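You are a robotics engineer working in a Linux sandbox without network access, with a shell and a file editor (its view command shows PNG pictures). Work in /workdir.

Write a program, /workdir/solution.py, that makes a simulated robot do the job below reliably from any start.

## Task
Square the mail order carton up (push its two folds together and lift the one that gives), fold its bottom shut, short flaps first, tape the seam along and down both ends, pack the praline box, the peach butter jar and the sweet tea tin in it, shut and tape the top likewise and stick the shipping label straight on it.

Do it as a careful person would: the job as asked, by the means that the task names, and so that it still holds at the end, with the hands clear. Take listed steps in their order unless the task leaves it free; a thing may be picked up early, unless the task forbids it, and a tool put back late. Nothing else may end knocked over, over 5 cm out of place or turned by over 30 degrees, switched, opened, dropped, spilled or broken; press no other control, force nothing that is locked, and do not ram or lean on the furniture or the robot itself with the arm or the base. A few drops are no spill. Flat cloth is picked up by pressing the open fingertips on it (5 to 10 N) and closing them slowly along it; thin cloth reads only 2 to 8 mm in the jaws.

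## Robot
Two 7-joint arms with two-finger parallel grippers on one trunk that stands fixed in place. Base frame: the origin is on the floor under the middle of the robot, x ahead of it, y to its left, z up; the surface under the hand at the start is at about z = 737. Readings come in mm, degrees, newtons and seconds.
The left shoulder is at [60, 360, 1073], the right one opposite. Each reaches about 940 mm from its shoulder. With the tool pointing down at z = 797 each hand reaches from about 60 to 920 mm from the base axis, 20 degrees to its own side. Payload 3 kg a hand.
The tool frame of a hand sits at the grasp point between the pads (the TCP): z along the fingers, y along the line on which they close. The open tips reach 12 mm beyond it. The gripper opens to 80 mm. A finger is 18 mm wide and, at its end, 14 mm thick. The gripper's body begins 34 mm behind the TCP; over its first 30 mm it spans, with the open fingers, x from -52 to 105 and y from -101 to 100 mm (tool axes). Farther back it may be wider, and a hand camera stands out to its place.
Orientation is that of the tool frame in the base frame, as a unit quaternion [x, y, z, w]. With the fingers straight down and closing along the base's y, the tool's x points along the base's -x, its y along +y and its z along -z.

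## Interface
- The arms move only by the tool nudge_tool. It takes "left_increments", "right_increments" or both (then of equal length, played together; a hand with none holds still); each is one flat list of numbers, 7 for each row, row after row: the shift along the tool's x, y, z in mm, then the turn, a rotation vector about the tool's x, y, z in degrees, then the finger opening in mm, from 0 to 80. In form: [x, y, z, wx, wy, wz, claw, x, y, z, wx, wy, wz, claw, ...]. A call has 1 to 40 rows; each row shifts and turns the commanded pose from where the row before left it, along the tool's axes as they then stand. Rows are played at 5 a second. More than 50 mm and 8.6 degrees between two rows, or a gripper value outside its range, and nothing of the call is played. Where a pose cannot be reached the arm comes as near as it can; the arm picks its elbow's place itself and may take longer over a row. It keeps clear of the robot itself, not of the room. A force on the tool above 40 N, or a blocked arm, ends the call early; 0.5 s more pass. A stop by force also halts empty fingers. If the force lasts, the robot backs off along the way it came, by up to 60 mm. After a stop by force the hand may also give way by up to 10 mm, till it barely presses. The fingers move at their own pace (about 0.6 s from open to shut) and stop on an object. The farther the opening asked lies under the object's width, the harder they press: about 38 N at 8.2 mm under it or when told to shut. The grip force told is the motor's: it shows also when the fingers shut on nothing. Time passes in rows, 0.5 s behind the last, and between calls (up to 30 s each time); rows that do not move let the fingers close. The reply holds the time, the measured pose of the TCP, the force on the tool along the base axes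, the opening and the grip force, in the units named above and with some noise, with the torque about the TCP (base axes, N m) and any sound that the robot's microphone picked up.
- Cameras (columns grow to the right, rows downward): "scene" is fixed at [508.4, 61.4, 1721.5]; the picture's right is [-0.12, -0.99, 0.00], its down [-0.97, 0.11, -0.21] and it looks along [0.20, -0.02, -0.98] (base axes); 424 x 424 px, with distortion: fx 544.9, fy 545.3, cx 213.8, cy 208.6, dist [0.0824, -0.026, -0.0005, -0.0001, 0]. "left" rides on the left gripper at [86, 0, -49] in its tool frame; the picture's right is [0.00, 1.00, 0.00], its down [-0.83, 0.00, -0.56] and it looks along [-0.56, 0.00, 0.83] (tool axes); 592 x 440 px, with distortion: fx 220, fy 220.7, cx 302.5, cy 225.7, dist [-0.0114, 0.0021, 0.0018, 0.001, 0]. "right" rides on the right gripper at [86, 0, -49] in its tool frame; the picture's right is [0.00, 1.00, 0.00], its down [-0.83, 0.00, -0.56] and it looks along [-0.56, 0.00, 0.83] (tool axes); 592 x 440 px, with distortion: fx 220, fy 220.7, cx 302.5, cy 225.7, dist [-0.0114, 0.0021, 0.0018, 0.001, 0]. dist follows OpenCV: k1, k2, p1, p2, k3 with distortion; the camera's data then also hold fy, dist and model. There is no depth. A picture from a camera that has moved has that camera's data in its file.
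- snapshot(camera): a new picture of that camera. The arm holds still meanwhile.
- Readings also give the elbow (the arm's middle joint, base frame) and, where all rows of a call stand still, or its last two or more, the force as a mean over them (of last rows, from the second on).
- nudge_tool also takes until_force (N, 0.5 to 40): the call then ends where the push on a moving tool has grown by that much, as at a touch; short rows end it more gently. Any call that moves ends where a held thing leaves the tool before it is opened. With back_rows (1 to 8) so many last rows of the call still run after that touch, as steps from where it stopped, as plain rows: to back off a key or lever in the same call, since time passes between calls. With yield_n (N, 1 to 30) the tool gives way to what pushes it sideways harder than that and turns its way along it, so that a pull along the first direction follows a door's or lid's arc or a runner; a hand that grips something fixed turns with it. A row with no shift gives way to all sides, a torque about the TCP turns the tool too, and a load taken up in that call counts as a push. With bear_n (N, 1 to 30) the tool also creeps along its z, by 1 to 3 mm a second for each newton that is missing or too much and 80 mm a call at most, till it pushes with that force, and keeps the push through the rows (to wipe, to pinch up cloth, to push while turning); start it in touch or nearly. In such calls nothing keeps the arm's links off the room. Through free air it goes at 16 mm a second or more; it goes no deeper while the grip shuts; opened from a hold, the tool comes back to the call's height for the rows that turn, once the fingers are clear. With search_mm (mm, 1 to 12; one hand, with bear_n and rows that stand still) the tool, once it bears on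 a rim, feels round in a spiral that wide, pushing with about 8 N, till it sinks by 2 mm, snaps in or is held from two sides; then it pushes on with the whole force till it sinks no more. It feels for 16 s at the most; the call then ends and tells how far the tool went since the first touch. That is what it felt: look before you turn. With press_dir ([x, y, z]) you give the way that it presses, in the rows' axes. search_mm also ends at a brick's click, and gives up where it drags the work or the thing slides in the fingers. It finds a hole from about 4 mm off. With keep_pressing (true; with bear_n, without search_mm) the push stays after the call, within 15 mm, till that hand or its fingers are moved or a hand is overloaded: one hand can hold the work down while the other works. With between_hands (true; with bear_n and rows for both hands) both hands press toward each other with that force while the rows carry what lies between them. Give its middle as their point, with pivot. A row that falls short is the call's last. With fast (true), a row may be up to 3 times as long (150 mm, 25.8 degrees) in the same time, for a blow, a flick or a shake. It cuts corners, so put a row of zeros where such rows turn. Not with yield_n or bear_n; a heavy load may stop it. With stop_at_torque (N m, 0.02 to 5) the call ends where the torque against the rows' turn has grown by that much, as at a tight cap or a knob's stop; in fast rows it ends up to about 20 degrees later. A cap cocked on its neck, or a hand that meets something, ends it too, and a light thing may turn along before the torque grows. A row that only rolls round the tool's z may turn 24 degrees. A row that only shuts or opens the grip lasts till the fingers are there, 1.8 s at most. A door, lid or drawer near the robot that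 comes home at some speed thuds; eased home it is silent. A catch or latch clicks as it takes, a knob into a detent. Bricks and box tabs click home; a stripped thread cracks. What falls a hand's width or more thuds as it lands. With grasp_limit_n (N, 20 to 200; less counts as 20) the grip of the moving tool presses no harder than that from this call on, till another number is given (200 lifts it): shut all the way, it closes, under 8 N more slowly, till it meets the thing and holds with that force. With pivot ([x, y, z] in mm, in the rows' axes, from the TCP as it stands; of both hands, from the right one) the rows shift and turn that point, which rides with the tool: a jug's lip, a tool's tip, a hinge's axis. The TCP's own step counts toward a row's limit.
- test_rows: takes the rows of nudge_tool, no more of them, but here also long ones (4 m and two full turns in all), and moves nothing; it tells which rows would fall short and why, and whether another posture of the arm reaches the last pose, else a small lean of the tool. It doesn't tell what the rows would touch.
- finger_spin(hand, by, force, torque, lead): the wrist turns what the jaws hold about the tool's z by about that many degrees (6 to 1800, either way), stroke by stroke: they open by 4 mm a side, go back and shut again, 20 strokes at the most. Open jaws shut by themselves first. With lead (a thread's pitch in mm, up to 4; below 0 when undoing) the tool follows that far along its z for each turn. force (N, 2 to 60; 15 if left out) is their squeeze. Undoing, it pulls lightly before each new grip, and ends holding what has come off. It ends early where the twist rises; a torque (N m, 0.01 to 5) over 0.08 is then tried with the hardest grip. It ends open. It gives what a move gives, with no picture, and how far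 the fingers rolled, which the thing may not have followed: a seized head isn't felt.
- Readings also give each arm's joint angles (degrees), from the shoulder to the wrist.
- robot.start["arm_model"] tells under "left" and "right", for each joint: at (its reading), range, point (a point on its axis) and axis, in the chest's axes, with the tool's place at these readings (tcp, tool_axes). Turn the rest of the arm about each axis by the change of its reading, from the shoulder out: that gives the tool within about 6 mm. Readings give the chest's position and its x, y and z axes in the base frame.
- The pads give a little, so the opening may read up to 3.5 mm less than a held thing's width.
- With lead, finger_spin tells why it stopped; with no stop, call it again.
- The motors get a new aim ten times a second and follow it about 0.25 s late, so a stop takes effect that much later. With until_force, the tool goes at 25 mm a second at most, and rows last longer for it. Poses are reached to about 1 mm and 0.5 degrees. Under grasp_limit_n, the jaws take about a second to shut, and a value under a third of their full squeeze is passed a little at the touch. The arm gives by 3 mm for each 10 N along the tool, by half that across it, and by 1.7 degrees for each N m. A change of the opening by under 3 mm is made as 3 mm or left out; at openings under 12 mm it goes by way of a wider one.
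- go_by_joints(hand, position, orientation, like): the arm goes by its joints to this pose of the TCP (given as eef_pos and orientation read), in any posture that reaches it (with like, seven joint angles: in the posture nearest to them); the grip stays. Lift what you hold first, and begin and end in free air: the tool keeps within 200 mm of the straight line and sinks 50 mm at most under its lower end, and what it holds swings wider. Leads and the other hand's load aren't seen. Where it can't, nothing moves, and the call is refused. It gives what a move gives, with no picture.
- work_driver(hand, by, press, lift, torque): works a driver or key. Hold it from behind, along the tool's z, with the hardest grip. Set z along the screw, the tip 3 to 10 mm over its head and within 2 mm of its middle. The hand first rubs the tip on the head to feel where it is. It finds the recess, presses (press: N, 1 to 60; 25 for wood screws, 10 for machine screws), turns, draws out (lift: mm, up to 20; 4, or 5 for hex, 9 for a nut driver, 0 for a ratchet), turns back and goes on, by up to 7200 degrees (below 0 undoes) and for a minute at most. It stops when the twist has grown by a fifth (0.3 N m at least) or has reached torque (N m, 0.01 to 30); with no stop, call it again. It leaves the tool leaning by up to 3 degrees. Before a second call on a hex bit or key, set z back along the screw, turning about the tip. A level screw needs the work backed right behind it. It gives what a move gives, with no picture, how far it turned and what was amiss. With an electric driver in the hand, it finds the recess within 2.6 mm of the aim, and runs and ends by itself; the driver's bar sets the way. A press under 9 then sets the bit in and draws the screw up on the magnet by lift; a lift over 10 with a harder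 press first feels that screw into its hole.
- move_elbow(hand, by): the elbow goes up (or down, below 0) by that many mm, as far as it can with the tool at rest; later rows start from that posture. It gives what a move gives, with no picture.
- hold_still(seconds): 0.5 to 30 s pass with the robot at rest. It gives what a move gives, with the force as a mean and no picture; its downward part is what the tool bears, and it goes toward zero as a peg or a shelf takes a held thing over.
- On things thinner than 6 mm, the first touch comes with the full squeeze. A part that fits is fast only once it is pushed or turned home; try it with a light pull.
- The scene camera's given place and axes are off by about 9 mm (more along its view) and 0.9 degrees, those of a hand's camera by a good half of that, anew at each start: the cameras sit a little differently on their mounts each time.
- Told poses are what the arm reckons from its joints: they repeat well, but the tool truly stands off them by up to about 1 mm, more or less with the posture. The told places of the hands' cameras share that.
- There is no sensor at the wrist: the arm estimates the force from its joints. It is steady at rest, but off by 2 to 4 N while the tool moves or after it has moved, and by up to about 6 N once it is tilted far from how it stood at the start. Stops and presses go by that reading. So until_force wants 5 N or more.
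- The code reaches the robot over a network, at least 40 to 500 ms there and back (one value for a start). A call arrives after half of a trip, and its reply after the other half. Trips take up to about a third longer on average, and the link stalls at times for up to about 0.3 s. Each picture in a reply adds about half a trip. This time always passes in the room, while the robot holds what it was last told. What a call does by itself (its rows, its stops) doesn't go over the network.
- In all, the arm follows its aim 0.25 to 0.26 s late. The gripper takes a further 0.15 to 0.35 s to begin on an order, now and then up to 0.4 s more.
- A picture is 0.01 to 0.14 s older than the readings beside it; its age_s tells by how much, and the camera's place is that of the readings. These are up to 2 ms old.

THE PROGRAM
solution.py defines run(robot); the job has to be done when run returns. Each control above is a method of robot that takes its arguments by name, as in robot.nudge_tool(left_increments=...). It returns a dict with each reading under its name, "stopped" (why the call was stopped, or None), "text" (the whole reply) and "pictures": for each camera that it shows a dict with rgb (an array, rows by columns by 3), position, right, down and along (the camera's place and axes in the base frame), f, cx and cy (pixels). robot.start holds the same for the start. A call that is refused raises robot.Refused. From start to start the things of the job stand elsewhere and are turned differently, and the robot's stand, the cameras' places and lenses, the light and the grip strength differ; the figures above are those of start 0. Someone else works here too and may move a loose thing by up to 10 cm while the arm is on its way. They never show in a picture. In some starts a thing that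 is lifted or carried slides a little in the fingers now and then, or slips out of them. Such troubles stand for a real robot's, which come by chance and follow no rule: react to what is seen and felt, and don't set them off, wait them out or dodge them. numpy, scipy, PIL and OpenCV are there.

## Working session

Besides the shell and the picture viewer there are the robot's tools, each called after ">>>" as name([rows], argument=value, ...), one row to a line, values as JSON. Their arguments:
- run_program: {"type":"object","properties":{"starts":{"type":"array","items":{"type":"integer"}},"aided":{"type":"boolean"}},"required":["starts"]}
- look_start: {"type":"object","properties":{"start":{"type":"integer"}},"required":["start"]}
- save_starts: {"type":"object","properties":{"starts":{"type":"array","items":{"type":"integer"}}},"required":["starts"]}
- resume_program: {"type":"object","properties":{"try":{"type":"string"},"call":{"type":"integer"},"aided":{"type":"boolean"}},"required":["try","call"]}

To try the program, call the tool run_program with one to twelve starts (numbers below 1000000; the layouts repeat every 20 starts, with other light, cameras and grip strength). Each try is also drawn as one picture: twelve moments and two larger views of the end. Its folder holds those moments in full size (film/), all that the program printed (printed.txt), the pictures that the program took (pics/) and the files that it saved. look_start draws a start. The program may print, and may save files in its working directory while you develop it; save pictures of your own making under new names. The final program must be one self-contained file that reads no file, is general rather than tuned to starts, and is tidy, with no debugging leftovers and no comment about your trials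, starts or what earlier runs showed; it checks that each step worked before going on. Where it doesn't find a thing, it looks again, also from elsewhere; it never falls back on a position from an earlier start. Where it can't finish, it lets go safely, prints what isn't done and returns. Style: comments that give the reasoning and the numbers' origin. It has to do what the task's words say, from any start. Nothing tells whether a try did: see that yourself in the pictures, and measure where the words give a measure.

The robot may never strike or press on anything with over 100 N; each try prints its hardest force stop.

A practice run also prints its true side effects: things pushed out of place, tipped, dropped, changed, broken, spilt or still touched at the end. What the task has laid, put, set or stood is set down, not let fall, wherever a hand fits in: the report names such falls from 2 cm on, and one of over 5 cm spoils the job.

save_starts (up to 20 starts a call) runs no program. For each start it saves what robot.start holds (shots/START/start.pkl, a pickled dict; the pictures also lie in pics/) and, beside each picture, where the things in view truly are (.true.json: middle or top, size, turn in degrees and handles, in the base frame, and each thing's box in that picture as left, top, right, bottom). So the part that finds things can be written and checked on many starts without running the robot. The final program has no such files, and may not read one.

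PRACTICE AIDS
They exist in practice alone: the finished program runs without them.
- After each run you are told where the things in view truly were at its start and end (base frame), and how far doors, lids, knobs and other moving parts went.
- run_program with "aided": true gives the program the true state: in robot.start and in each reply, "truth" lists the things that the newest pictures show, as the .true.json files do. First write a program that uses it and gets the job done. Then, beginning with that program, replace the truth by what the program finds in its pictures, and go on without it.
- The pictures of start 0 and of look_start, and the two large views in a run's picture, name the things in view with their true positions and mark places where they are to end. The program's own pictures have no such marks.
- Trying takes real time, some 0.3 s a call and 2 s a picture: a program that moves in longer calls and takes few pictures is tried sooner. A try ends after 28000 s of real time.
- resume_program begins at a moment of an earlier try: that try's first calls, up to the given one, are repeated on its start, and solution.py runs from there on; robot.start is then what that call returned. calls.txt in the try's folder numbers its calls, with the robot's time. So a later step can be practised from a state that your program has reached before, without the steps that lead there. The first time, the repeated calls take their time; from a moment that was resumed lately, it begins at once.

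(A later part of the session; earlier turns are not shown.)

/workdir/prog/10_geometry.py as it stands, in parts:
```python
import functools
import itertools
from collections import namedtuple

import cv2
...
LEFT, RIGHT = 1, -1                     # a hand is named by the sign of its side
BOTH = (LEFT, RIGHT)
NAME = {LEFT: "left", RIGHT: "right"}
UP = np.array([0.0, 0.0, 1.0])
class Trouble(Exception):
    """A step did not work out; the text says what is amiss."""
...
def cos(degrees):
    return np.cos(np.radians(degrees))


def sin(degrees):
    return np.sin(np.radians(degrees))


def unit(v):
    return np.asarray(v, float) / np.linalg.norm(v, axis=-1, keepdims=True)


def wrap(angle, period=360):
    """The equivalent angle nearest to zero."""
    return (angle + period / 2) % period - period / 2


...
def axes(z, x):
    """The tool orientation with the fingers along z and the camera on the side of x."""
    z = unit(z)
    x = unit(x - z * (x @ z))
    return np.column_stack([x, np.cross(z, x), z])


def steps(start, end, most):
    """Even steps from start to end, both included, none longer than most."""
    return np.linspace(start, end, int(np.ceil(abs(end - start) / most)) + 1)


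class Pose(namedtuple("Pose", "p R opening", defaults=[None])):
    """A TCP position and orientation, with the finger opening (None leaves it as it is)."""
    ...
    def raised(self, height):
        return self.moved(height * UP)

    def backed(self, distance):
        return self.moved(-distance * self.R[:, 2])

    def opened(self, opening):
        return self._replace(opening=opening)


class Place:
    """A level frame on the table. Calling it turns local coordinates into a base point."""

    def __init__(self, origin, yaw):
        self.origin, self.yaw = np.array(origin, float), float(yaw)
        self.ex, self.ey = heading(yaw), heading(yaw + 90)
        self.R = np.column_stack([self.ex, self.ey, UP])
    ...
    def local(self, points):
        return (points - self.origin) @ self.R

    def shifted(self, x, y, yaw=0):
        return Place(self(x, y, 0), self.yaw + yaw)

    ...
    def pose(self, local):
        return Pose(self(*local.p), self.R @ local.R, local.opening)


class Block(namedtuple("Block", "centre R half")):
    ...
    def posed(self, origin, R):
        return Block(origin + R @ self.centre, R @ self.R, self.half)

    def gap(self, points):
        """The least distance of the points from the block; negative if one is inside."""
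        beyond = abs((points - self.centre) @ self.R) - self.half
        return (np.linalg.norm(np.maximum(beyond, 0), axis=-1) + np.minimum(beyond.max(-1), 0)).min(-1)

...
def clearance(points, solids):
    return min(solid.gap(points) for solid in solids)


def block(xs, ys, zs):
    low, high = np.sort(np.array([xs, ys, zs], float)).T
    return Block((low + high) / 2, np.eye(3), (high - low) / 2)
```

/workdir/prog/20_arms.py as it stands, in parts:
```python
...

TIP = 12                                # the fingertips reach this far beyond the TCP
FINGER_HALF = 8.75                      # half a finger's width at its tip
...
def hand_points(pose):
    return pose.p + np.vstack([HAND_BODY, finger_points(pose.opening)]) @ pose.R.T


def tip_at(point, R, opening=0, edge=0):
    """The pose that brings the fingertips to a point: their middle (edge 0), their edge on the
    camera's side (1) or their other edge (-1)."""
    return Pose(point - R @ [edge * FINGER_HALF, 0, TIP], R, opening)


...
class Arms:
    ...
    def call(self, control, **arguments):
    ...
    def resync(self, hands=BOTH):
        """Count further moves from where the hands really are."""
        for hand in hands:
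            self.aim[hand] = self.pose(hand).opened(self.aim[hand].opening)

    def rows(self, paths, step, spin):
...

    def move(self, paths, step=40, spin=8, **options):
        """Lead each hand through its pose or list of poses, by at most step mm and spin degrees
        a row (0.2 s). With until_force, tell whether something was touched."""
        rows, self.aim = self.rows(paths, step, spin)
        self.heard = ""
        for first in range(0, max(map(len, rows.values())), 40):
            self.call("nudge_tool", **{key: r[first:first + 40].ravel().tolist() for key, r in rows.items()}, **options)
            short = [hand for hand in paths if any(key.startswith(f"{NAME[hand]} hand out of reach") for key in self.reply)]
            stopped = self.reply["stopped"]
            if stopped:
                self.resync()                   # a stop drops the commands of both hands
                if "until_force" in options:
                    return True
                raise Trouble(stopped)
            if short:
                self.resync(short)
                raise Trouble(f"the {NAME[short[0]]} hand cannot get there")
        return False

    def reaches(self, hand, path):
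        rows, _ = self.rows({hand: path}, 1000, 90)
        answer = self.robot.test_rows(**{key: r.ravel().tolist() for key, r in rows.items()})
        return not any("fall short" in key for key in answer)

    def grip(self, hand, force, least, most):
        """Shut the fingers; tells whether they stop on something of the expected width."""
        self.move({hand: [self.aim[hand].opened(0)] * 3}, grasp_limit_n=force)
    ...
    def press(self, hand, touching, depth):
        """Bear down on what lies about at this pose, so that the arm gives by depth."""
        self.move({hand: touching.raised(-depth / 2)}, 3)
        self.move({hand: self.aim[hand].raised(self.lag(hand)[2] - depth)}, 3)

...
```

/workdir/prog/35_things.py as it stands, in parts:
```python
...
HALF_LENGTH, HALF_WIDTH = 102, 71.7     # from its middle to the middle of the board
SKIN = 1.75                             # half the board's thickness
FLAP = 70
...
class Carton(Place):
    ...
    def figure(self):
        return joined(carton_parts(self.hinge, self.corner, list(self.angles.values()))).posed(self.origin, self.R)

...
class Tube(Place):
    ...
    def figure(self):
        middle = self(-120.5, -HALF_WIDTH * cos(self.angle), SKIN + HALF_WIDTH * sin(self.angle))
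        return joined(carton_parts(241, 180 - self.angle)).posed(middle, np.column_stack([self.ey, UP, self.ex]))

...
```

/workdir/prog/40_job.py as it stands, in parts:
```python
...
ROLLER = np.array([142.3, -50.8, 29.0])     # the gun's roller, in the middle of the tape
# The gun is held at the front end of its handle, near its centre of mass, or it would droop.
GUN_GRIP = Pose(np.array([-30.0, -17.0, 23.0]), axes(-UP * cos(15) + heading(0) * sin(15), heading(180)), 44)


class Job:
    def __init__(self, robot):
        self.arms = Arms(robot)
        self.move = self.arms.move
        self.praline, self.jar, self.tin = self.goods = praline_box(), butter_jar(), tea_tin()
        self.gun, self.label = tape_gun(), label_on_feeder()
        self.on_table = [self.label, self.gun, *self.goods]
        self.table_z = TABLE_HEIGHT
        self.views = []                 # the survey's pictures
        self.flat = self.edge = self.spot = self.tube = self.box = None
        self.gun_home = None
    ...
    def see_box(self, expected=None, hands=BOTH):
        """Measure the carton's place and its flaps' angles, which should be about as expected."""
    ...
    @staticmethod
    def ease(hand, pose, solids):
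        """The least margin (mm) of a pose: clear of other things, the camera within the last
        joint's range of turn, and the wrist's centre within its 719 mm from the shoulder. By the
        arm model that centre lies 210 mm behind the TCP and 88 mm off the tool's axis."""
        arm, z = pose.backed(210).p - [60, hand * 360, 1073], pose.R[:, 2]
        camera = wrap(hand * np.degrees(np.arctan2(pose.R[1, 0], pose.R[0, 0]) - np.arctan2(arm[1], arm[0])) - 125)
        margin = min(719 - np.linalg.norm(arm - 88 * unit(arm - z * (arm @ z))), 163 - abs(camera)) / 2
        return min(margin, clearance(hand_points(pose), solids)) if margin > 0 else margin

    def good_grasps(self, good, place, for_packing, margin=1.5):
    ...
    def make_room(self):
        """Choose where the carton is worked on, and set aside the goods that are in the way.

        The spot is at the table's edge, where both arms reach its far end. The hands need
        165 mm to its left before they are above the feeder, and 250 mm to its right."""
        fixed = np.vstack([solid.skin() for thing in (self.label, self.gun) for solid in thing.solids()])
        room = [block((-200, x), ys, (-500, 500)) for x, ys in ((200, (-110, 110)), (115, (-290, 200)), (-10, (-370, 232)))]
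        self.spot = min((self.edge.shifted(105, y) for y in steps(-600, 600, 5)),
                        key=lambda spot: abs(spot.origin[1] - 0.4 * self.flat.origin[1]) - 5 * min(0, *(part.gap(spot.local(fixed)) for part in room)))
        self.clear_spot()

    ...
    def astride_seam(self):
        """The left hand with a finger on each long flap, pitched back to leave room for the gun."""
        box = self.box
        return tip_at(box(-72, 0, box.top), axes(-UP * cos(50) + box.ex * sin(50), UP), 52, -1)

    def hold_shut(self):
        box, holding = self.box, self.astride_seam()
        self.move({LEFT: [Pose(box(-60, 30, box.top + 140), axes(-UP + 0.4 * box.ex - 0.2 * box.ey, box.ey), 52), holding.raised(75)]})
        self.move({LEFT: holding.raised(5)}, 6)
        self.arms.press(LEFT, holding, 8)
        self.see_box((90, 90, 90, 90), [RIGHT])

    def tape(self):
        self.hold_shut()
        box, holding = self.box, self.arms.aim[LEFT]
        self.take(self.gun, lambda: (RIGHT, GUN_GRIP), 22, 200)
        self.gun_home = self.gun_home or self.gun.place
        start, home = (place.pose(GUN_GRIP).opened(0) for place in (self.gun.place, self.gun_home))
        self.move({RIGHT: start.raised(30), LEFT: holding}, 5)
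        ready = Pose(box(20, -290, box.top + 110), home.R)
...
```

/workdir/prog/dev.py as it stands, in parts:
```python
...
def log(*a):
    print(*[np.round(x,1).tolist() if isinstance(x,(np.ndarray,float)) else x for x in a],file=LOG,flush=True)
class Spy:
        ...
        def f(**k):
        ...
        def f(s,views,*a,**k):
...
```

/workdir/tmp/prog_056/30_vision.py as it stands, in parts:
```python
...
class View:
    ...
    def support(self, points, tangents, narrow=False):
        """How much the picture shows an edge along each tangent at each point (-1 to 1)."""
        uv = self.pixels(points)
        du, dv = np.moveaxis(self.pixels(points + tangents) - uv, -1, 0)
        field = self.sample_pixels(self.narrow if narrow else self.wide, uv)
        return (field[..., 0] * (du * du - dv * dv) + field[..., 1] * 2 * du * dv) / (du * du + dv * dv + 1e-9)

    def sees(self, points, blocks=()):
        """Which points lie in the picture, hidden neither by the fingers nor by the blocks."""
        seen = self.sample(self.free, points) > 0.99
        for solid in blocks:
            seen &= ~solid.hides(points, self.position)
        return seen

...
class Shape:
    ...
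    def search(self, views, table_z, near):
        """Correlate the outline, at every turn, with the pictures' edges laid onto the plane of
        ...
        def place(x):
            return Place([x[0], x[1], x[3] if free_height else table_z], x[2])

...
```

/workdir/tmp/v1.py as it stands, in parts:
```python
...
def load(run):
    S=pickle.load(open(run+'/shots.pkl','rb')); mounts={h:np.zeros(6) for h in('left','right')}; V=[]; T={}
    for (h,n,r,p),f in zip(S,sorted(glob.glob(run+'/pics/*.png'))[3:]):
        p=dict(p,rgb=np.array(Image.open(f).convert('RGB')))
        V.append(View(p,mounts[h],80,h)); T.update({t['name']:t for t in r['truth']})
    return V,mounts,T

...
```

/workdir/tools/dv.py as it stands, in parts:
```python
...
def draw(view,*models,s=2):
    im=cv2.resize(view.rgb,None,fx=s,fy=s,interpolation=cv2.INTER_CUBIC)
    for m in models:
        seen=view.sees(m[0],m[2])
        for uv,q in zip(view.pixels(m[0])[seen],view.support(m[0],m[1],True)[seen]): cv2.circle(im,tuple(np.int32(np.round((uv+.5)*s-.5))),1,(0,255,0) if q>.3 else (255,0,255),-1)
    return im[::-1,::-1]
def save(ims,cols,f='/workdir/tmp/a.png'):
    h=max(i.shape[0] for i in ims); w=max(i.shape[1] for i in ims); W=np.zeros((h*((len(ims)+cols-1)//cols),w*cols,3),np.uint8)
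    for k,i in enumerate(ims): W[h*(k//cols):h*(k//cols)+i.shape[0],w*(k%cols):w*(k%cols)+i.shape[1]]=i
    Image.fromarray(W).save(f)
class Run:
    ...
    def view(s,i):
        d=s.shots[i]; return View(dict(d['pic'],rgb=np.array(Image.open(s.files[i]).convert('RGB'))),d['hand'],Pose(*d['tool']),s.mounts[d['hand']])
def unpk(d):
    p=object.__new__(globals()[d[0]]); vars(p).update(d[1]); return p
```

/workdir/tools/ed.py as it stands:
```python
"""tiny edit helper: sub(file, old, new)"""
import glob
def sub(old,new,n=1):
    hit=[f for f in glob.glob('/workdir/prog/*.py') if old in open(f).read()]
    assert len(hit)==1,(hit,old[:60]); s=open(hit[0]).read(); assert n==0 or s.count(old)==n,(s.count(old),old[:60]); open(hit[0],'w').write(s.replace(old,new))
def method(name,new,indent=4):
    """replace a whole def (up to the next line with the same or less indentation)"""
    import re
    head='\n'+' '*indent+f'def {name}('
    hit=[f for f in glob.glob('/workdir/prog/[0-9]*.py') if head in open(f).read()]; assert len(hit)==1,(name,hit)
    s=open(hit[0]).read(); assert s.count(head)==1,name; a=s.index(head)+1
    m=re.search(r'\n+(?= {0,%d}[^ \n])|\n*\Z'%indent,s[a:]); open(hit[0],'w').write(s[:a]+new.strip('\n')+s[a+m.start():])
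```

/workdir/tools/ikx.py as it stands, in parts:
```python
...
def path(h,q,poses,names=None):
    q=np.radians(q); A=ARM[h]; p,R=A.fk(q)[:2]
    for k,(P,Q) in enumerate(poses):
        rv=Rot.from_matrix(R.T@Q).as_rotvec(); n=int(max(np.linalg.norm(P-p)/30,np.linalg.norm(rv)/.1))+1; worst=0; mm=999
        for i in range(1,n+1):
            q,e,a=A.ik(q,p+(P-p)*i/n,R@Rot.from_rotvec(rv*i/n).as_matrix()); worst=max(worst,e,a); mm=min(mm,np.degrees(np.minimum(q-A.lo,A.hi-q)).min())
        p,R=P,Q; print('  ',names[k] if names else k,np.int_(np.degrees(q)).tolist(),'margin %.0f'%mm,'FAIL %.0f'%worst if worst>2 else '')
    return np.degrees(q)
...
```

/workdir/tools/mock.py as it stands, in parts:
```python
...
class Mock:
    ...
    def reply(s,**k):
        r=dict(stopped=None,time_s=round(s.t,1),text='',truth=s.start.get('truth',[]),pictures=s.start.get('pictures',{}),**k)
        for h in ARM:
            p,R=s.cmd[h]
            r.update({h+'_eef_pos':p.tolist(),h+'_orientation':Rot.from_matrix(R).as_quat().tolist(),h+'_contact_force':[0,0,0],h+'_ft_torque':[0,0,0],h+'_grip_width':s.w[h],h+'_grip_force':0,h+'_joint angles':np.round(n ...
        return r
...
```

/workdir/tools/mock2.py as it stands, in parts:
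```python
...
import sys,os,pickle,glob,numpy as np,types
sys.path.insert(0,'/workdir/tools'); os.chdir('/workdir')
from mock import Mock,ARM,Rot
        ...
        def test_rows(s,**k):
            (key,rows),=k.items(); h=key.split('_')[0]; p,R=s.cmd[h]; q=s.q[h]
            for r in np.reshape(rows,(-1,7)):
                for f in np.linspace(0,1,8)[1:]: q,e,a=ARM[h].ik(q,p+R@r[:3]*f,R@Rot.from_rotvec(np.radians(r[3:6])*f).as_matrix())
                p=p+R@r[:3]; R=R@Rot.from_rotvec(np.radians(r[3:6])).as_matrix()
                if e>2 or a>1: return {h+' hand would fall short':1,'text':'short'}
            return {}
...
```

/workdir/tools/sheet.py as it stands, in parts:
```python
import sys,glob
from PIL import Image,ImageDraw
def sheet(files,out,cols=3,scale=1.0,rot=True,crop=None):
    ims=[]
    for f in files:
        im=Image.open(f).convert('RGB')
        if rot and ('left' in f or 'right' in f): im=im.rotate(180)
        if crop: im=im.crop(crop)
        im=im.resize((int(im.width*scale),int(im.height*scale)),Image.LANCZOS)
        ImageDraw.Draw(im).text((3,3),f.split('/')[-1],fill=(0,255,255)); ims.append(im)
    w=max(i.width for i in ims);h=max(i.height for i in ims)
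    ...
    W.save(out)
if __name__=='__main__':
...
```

```bash
cd /workdir && cat > tools/lg.sh <<'EOF'
#!/bin/bash
# lg.sh RUN_startS from to : log lines
awk -v a=$2 -v b=$3 '/^#/{n=substr($1,2)+0} n>=a&&n<=b' /workdir/runs/$1/log.txt | grep -v " ho t" | sed -E 's/ w(90|\?) b\[(90|\?) (90|\?) (90|\?) (90|\?)\]//; s/ nu / /; s/, /,/g' | cut -c1-${4:-150}
EOF
chmod +x tools/lg.sh; bash tools/lg.sh 057_start66 392 403;  bash tools/lg.sh 057_start62 404 410 | grep "hold_shut\|FIT"; grep -h hold_shut runs/057_start{60,61,71}/log.txt | sed -E 's/r\[.*w80//' | cut -c1-130 | grep "b\[[9?]" | awk 'NR%3==1'; python tools/sheet.py 2 1 $(ls runs/057_start66/pics/*.png | sed -n '81p;84p')
```

```text
#392 fold_top:1352 t751 l[0,0,0]F[0,-1,-1]w0 r[0,-1,-1]F[0,0,0]w0 t[86 86 39 41] in[620,-58,745] y174 
#393 see_box:903 t753 l[1,1,0]F[0,-1,-3]w80 r[0,-1,-1]F[0,-1,0]w80 t[86 86 39 41] in[620,-58,745] y174 
#394 see_box:903 go t754 l[0,0,0]F[-1,-1,-2]w80 r[0,0,0]F[-1,-2,0]w80 t[86 86 39 41] in[620,-58,745] y174 
  FIT Carton [75,76] [621.1,-58.0,737.8] -7.3 s0.37 c92 [82,86,48,38] err[-1.3,-0.1] 1.3 t[86 86 39 41] in[620,-58,745] y174 0.5s
== STAGE 11 tape call 397
#398 hold_shut:1366 t760 l[0,0,1]F[-5,1,0]w52 r[0,0,0]F[0,-1,0]w80 t[86 86 39 41] in[620,-58,745] y174 
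#399 hold_shut:1367 t763 l[0,1,4]F[-5,5,7]w52 r[0,0,0]F[0,-1,0]w80 t[89 89 82 64] in[616,-74,745] y-179 
!! 399 hold_shut:1367 praline box moved [-4.0,-11.0,0.0] tilt 0
!! 399 hold_shut:1367 peach butter jar moved [-1.0,-22.0,0.0] tilt 0
!! 399 hold_shut:1367 sweet tea tin moved [-9.0,-21.0,0.0] tilt 0
#400 hold_shut:1368 t764 l[-1,1,9]F[-8,6,20]w52 r[0,0,0]F[0,-1,-1]w80 t[89 89 86 72] in[616,-74,745] y-179 
#401 hold_shut:1368 t765 l[-1,1,8]F[-9,6,19]w52 r[0,0,0]F[0,-1,-1]w80 t[89 89 86 72] in[616,-74,745] y-179 
#402 see_box:903 t766 l[-1,1,8]F[-8,6,18]w52 r[0,1,0]F[-1,-1,1]w80 t[89 89 86 73] in[616,-74,745] y-179 
#403 see_box:903 go t768 l[-1,1,8]F[-9,6,19]w52 r[0,1,0]F[0,0,1]w80 t[89 89 86 73] in[616,-74,745] y-179 
#406 hold_shut:1366 t853 l[-1,0,1]F[2,-2,0]w52 r[0,0,0]F[1,0,0]w80 t[86 86 39 42] in[657,-4,741] y174 
#407 hold_shut:1367 t856 l[-1,1,3]F[1,1,9]w52 r[0,0,0]F[1,-1,0]w80 t[89 89 82 64] in[650,-19,741] y-178 
!! 407 hold_shut:1367 praline box moved [-6.0,-12.0,0.0] tilt 0
!! 407 hold_shut:1367 peach butter jar moved [-4.0,-25.0,-2.0] tilt 0
!! 407 hold_shut:1367 sweet tea tin moved [-9.0,-23.0,0.0] tilt 0
#408 hold_shut:1368 t858 l[-1,2,9]F[-2,3,19]w52 r[0,0,0]F[0,-1,0]w80 t[89 89 86 72] in[650,-19,741] y-178 
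#409 hold_shut:1368 t859 l[-1,2,8]F[-2,3,18]w52 r[0,0,0]F[0,-1,0]w80 t[89 89 86 72] in[650,-19,741] y-178 
#177 hold_shut:1368 nu t362 l[-1,-1,5]F[0,-2,9]w52  w90 b[90 90 88 88] t[0 ? 1 1] in[656,-12,898] y-6 
#387 hold_shut:1367 nu t768 l[0,-1,2]F[0,-1,6]w52  w90 b[90 ? 90 90] t[89 89 80 81] in[654,-12,740] y176 
#177 hold_shut:1368 nu t388 l[0,-1,5]F[3,1,8]w52  w90 b[90 90 88 89] t[0 ? 2 1] in[653,-47,908] y-7 
#401 hold_shut:1367 nu t842 l[-1,-1,3]F[2,-1,5]w52  w90 b[90 ? 90 90] t[89 89 80 80] in[648,-48,750] y174 
#182 hold_shut:1368 nu t354 l[0,1,4]F[3,-2,9]w52  w90 b[90 90 89 89] t[0 ? 1 1] in[678,-4,902] y-5 
#403 hold_shut:1367 nu t759 l[-1,1,3]F[3,-2,6]w52  w90 b[90 ? 90 90] t[89 89 79 78] in[680,-3,744] y176 
```

View /workdir/tmp/a.png

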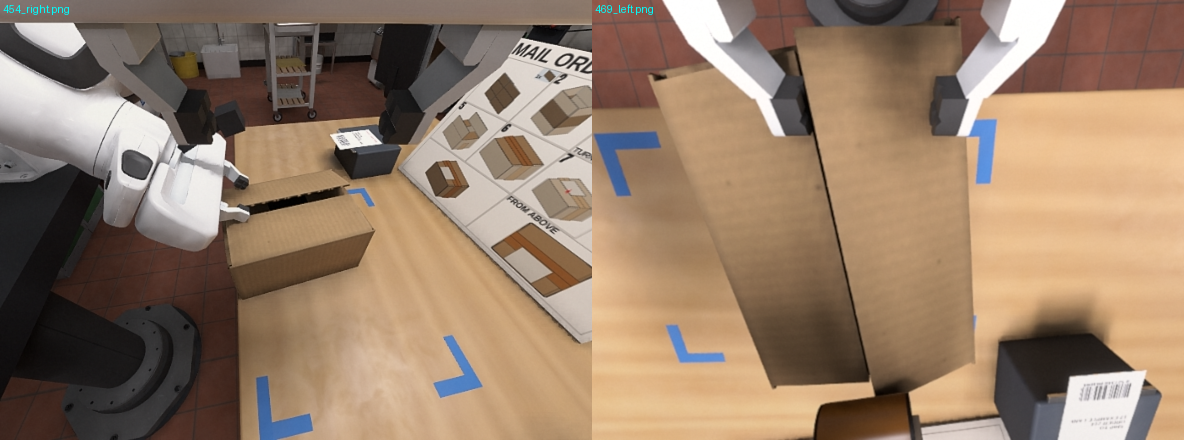

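```bash
cd /workdir && cat > tools/inhand.py <<'EOF'
import sys,pickle,numpy as np,glob
from scipy.spatial.transform import Rotation as Ro
np.set_printoptions(precision=1,suppress=True)
for d in sorted(glob.glob(f'/workdir/runs/{sys.argv[1]}_*')):
    H=pickle.load(open(d+'/dev.pkl','rb'))['hist']; o=[]; last=None
    for n,w,name,r in H:
        t=next((t for t in r.get('truth',[]) if 'gun' in t['name']),None)
        if 'right_grip_width' in r and not(18<r['right_grip_width']<26 and r['right_grip_force']>10): last=None; continue
        if t and 'right_eef_pos' in r:
            c=(np.array(t['centre'])-r['right_eef_pos'])@Ro.from_quat(r['right_orientation']).as_matrix()
            if last is None or np.linalg.norm(c-last)>2: o.append(('| ' if last is None else '')+f"{n}:{np.int_(np.round(c)).tolist()}"); last=c
    print(d[-7:],' '.join(o).replace(', ',','),'F',max(r.get('right_grip_force',0) for *_,r in H))
EOF
python tools/inhand.py 057; bash tools/lg.sh 057_start78 192 197 130; bash tools/lg.sh 057_start78 200 215 | grep "FIT\|!!";  bash tools/lg.sh 057_start79 337 352 | grep "FIT\|!!"
```

```text
start60 | 190:[-31,17,2] | 401:[-30,18,1] 433:[-32,16,2] F 22.6
start61 | 190:[-34,16,3] 193:[-36,17,2] 231:[-34,18,3] | 415:[-32,17,3] 418:[-35,17,1] 450:[-33,17,3] F 32.7
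start62 | 203:[-30,17,3] | 421:[-30,17,3] 424:[-31,18,0] 438:[-30,20,0] 439:[-33,18,0] | 441:[-43,17,3] F 30.8
start66 | 191:[-31,17,3] | 414:[-31,17,2] 426:[-30,19,2] | 429:[-42,17,3] F 34.8
start67 | 224:[-29,17,2] F 29.3
start70 | 191:[-30,17,2] F 40.5
start71 | 195:[-31,18,3] | 417:[-31,17,4] 430:[-31,19,5] 431:[-33,17,5] F 23.6
start73 | 174:[-30,18,2] F 40.7
start78 | 192:[-30,17,3] | 228:[-30,17,3] F 42.5
start79 | 183:[-31,18,1] F 36.4
#192 take:994 t403 l[0,-1,7]F[1,0,9]w52 r[0,0,0]F[-1,0,2]w22 t[0 ? 1 1] in[625,-30,915] y-7 
#193 tape:1377 t405 l[0,-1,7]F[1,0,9]w52 r[0,0,0]F[1,1,-5]w22 t[0 ? 1 1] in[625,-30,915] y-7 
#194 tape:1379 t407 l[0,-1,10]F[1,0,5]w52 r[65,-102,-165]F[1,0,-1]w0 w90 b[89 89 86 86] t[0 ? 1 1] in[625,-30,915] y-7 {'stopped':
== SLIP ['tape:1379','move:248','call:218']
#195 back_off:925 t409 l[0,0,0]F[1,0,5]w52 r[0,0,0]F[1,0,0]w14 w90 b[89 89 86 86] t[0 ? 1 1] in[625,-30,915] y-7 
#196 back_off:928 t412 l[0,0,0]F[1,-1,4]w52 r[0,0,0]F[2,0,0]w14 w90 b[89 89 86 86] t[0 ? 1 1] in[625,-30,915] y-7 
#197 back_off:925 t414 l[0,0,3]F[1,0,4]w66 r[0,0,0]F[1,-1,0]w14 w90 b[89 89 81 82] t[0 ? 1 1] in[625,-30,915] y-7 
  FIT gun [39,40,41] [699.0,-428.2,750.7] -13.5 s0.79 err[0.9,0.4] -0.5 tilt0 2.5s
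  FIT praline [42,43] [667.8,234.0,750.7] 82.2 s0.62 err[-1.1,0.6] -0.2 tilt0 0.2s
  FIT jar [42,43] [570.9,-480.6,750.7] 2.7 s0.74 err[0.2,0.5] -25.7 tilt0 0.0s
  FIT tin [42,43] [827.0,308.2,750.7] 70.5 s0.56 err[-0.8,1.9] -0.5 tilt0 0.1s
  FIT tin [66,67] [731.2,227.3,743.0] -8.7 s0.32 err[-0.2,-0.4] 1.7 tilt0 0.1s
  FIT tin [68] [729.7,226.2,743.0] 82.4 s0.65 err[1.0,-1.2] 0.6 tilt0 0.1s
  FIT tin [69] [730.1,225.7,743.0] 83.5 s0.74 err[1.4,-0.8] -0.5 tilt0 0.1s
```

```bash
cd /workdir && export OMP_NUM_THREADS=1 && cat > tmp/p.py <<'EOF'
import sys; sys.path.insert(0,'/workdir/tools')
from ed import *
sub("import itertools\n","import itertools\nimport re\n")
method('rows','''
    def waypoints(self, paths, step, spin):
        """Cut the hands' paths into rows of at most step mm and spin degrees, played in step."""
        paths = {hand: [path] if isinstance(path, Pose) else path for hand, path in paths.items()}
        ways = {hand: [self.aim[hand]] for hand in paths}
        for i in range(max(map(len, paths.values()))):
            legs = {hand: (ways[hand][-1], path[min(i, len(path) - 1)]) for hand, path in paths.items()}
            n = int(max(max(np.linalg.norm(b.p - a.p) / step, np.linalg.norm(a.turn_to(b)) / spin) for a, b in legs.values()) - 1e-6) + 1
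            for hand, (a, b) in legs.items():
                ways[hand] += [a.toward(b, (k + 1) / n) for k in range(n)]
        return {hand: way[1:] for hand, way in ways.items()}

    def rows(self, ways):
        return {f"{NAME[hand]}_increments": [float(v) for a, b in itertools.pairwise([self.aim[hand]] + way)
                                             for v in (*((b.p - a.p) @ a.R), *a.turn_to(b), b.opening)]
                for hand, way in ways.items()}
''')
sub('''    def opened(self, opening):
        return self._replace(opening=opening)
''','''    def opened(self, opening):
        return self._replace(opening=opening)

    def turn_to(self, other):
        return Rotation.from_matrix(self.R.T @ other.R).as_rotvec(degrees=True)

    def toward(self, other, fraction):
        turned = Rotation.from_rotvec(fraction * self.turn_to(other), degrees=True).as_matrix()
        return Pose(self.p + fraction * (other.p - self.p), self.R @ turned, self.opening if other.opening is None else other.opening)
''')
method('move','''
    def move(self, paths, step=40, spin=8, **options):
        """Lead each hand through its pose or list of poses, by at most step mm and spin degrees
        a row (0.2 s). With until_force, tell whether something was touched."""
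        ways, self.heard = self.waypoints(paths, step, spin), ""
        while left_over := max(map(len, ways.values())):
            played = min(left_over, 40)
            rows = self.rows({hand: way[:played] for hand, way in ways.items()})
            aim = self.aim = self.aim | {hand: way[played - 1] for hand, way in ways.items()}
            self.call("nudge_tool", **rows, **options)
            if stopped := self.reply["stopped"]:
                self.resync()                   # a stop drops the commands of both hands
                if "left the tool" not in stopped:
                    if "until_force" in options:
                        return True
                    raise Trouble(stopped)
                # Shut fingers that come off a flap count as having lost it; the move goes on.
                played = max(0, int(re.search(r"\\d+", stopped)[0]) - 2)
                ways = {hand: [aim[hand]] * left_over for hand in BOTH} | ways
            for hand in ways:
                if any(key.startswith(f"{NAME[hand]} hand out of reach") for key in self.reply):
                    self.resync([hand])
                    raise Trouble(f"the {NAME[hand]} hand cannot get there")
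            ways = {hand: way[played:] for hand, way in ways.items()}
        return False
''')
sub('''        for hand in hands:
            self.aim[hand] = self.pose(hand).opened(self.aim[hand].opening)
''','''        self.aim = self.aim | {hand: self.pose(hand).opened(self.aim[hand].opening) for hand in hands}
''')
sub('''        rows, _ = self.rows({hand: path}, 1000, 90)
        answer = self.robot.test_rows(**{key: r.ravel().tolist() for key, r in rows.items()})
''','''        answer = self.robot.test_rows(**self.rows(self.waypoints({hand: path}, 1000, 90)))
''')
# reach
sub('''def tip_at(point''','''def reach_left(hand, pose):
    """How far the arm is from being stretched. By the arm model the wrist's centre lies 210 mm
    behind the TCP and 88 mm off the tool's axis, and 719 mm from the shoulder at most."""
    arm, z = pose.backed(210).p - SHOULDER * [1, hand, 1], pose.R[:, 2]
    return 719 - np.linalg.norm(arm - 88 * unit(arm - z * (arm @ z)))


def tip_at(point''')
sub('''TIP = 12 ''','''SHOULDER = np.array([60, 360, 1073])    # the left one
TIP = 12 ''')
method('ease','''
    def ease(hand, pose, solids):
        """The least margin of a pose: clear of the solids, within reach, and with the camera
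        inside the last joint's range, 163 degrees either way from pointing outward and back."""
        arm = pose.backed(210).p - SHOULDER * [1, hand, 1]
        camera = wrap(hand * np.degrees(np.arctan2(pose.R[1, 0], pose.R[0, 0]) - np.arctan2(arm[1], arm[0])) - 125)
        margin = min(reach_left(hand, pose), 163 - abs(camera)) / 2
        return min(margin, clearance(hand_points(pose), solids)) if margin > 0 else margin
''')
sub("[-30.0, -17.0, 23.0]","[-33.0, -17.0, 23.0]")
sub('''

class Job:''','''

def gun_at(place, x, z, dip):
    """The right hand's pose with the roller's axle at (x, z) over the place's x axis. The gun
    stands upright; its nose points away from the robot, dipped by that angle."""
    nose = place.ex * cos(dip) - UP * sin(dip)
    R = np.column_stack([nose, np.cross(-place.ey, nose), -place.ey])
    return Pose(place(x, 0, z) - R @ (ROLLER - GUN_GRIP.p), R @ GUN_GRIP.R)


class Job:''')
sub('''        self.spot = min((self.edge.shifted(105, y) for y in steps(-600, 600, 5)),
                        key=lambda spot: abs(spot.origin[1] - 0.4 * self.flat.origin[1]) - 5 * min(0, *(part.gap(spot.local(fixed)) for part in room)))
''','''
        def drawback(spot):
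            return (abs(spot.origin[1] - 0.4 * self.flat.origin[1]) + 3 * abs(spot.yaw - self.edge.yaw)
                    - 5 * min(0, clearance(spot.local(fixed), room)) - 5 * min(0, reach_left(RIGHT, gun_at(spot, 130, 200, 86)) - 22))

        self.spot = min((self.edge.shifted(105, y, yaw) for y in steps(-600, 600, 5) for yaw in (0, -3, -6, -9)), key=drawback)
''')
method('hold_shut','''
    def hold_shut(self):
        """Press both long flaps down with the left hand. The fingers come down outside the flaps'
        edges, for an edge sticks to a pad and then drags the carton aside."""
        box, holding = self.box, self.astride_seam()
        wide = np.clip(2 * (HALF_WIDTH + 10 - FLAP * sin(min(box.angles[LEFT], box.angles[RIGHT]))), 64, 80)
        self.move({LEFT: [Pose(box(-60, 30, box.top + 140), axes(-UP + 0.4 * box.ex - 0.2 * box.ey, box.ey), wide), holding.raised(75)]})
        self.move({LEFT: holding.raised(12)}, 6)
        self.move({LEFT: holding.raised(5).opened(52)}, 2)
        self.arms.press(LEFT, holding, 8)
        box = self.see_box((90, 90, 90, 90), [RIGHT])
        if abs(box.local(holding.p)[1]) > 8:
            raise Trouble("the fingers are not astride the seam")
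''')
sub("box.ex * sin(50), UP), 52, -1)","box.ex * sin(50), UP), None, -1)")
EOF
python tmp/p.py && cat > tmp/t1.py <<'EOF'
import sys; sys.path.insert(0,'/workdir/tools')
from dv import *
ims=[]
for s in (60,61,62,66,70,71,73,78,79):
    R=Run(f'057_start{s}'); W={n:w for n,w,*_ in R.hist}
    idx=[i for i,d in enumerate(R.shots) if W.get(d['call'],'').startswith('check_tape')]
    for i in idx[::2]:
        box=unpk([f for f in R.fits if f['kind']=='Carton' and f['views'][-1]<i][-1]['got']); V=[R.view(i),R.view(i+1)]; e=HALF_LENGTH+SKIN
        body=block((-e+2,e-2),(-73,73),(0,box.top-2)); o=[]; F=[]
        for name,line in (('far',[(e,-6),(e,-36)]),('top+',[(95,0),(0,0)]),('top-',[(0,0),(-95,0)]),('near',[(-e,-6),(-e,-36)])):
            def fig(dx,dy): return figure([[(x+dx,y+dy,box.top+z) for x,z in line] for y in(-24,24)],[body.posed([dx,0,0],np.eye(3))],3).posed(box.origin,box.R)
            def sup(f): 
                return max((v.support(f[0],f[1])[m].sum()/(m.sum()+2)) for v in V for m in [v.sees(f[0],f[2])])
            b=max((sup(fig(0,dy)),dy) for dy in np.arange(-14,14.1,1)); null=max(sup(fig(0,dy)) for dy in list(range(-36,-20))+list(range(20,36)))
            o.append(f'{name} {b[0]:.2f}@{b[1]:+.0f} ({null:.2f})'); F.append(fig(0,b[1]))
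        print(s,i,' '.join(o))
        if s==61: ims+=[draw(v,*F,s=1) for v in V]
save(ims,2)
EOF
python tmp/t1.py
```

```text
60 41 far 0.04@-8 (0.20) top+ 0.92@-1 (0.22) top- 0.84@+0 (0.09) near 0.75@+0 (0.02)
60 79 far 0.85@+4 (0.13) top+ 0.93@-1 (0.18) top- 0.87@-1 (0.28) near 0.75@+0 (0.01)
61 41 far 0.66@+11 (0.49) top+ 0.93@-1 (0.16) top- 0.74@-2 (0.13) near 0.73@+0 (0.06)
61 82 far 0.83@+7 (0.16) top+ 0.93@-2 (0.14) top- 0.78@-1 (0.18) near 0.77@+0 (0.06)
62 44 far 0.68@+14 (0.57) top+ 0.92@-2 (0.18) top- 0.83@-1 (0.04) near 0.68@+2 (0.20)
62 85 far 0.00@+14 (0.00) top+ 0.28@+14 (0.27) top- 0.08@-1 (0.14) near 0.07@-7 (0.00)
66 41 far 0.48@+14 (0.60) top+ 0.94@-2 (0.24) top- 0.81@-2 (0.11) near 0.78@+0 (0.07)
66 82 far 0.00@+14 (0.00) top+ 0.12@-14 (0.34) top- 0.23@-13 (0.36) near 0.00@+14 (0.00)
70 41 far 0.80@+0 (0.39) top+ 0.91@-2 (0.17) top- 0.79@-1 (0.11) near 0.75@-1 (0.02)
71 41 far 0.70@+1 (0.29) top+ 0.92@-1 (0.27) top- 0.82@+0 (0.38) near 0.77@+0 (0.00)
71 82 far 0.78@+0 (0.31) top+ 0.93@-1 (0.15) top- 0.81@-1 (0.22) near 0.74@-1 (0.00)
73 38 far 0.85@-9 (0.49) top+ 0.93@-2 (0.07) top- 0.93@-1 (0.03) near 0.78@-2 (0.13)
78 49 far 0.79@-1 (0.27) top+ 0.92@+0 (0.20) top- 0.77@+1 (0.33) near 0.76@+1 (0.03)
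79 41 far 0.62@+2 (0.11) top+ 0.91@-3 (0.29) top- 0.78@-3 (0.27) near 0.77@-2 (0.01)
```

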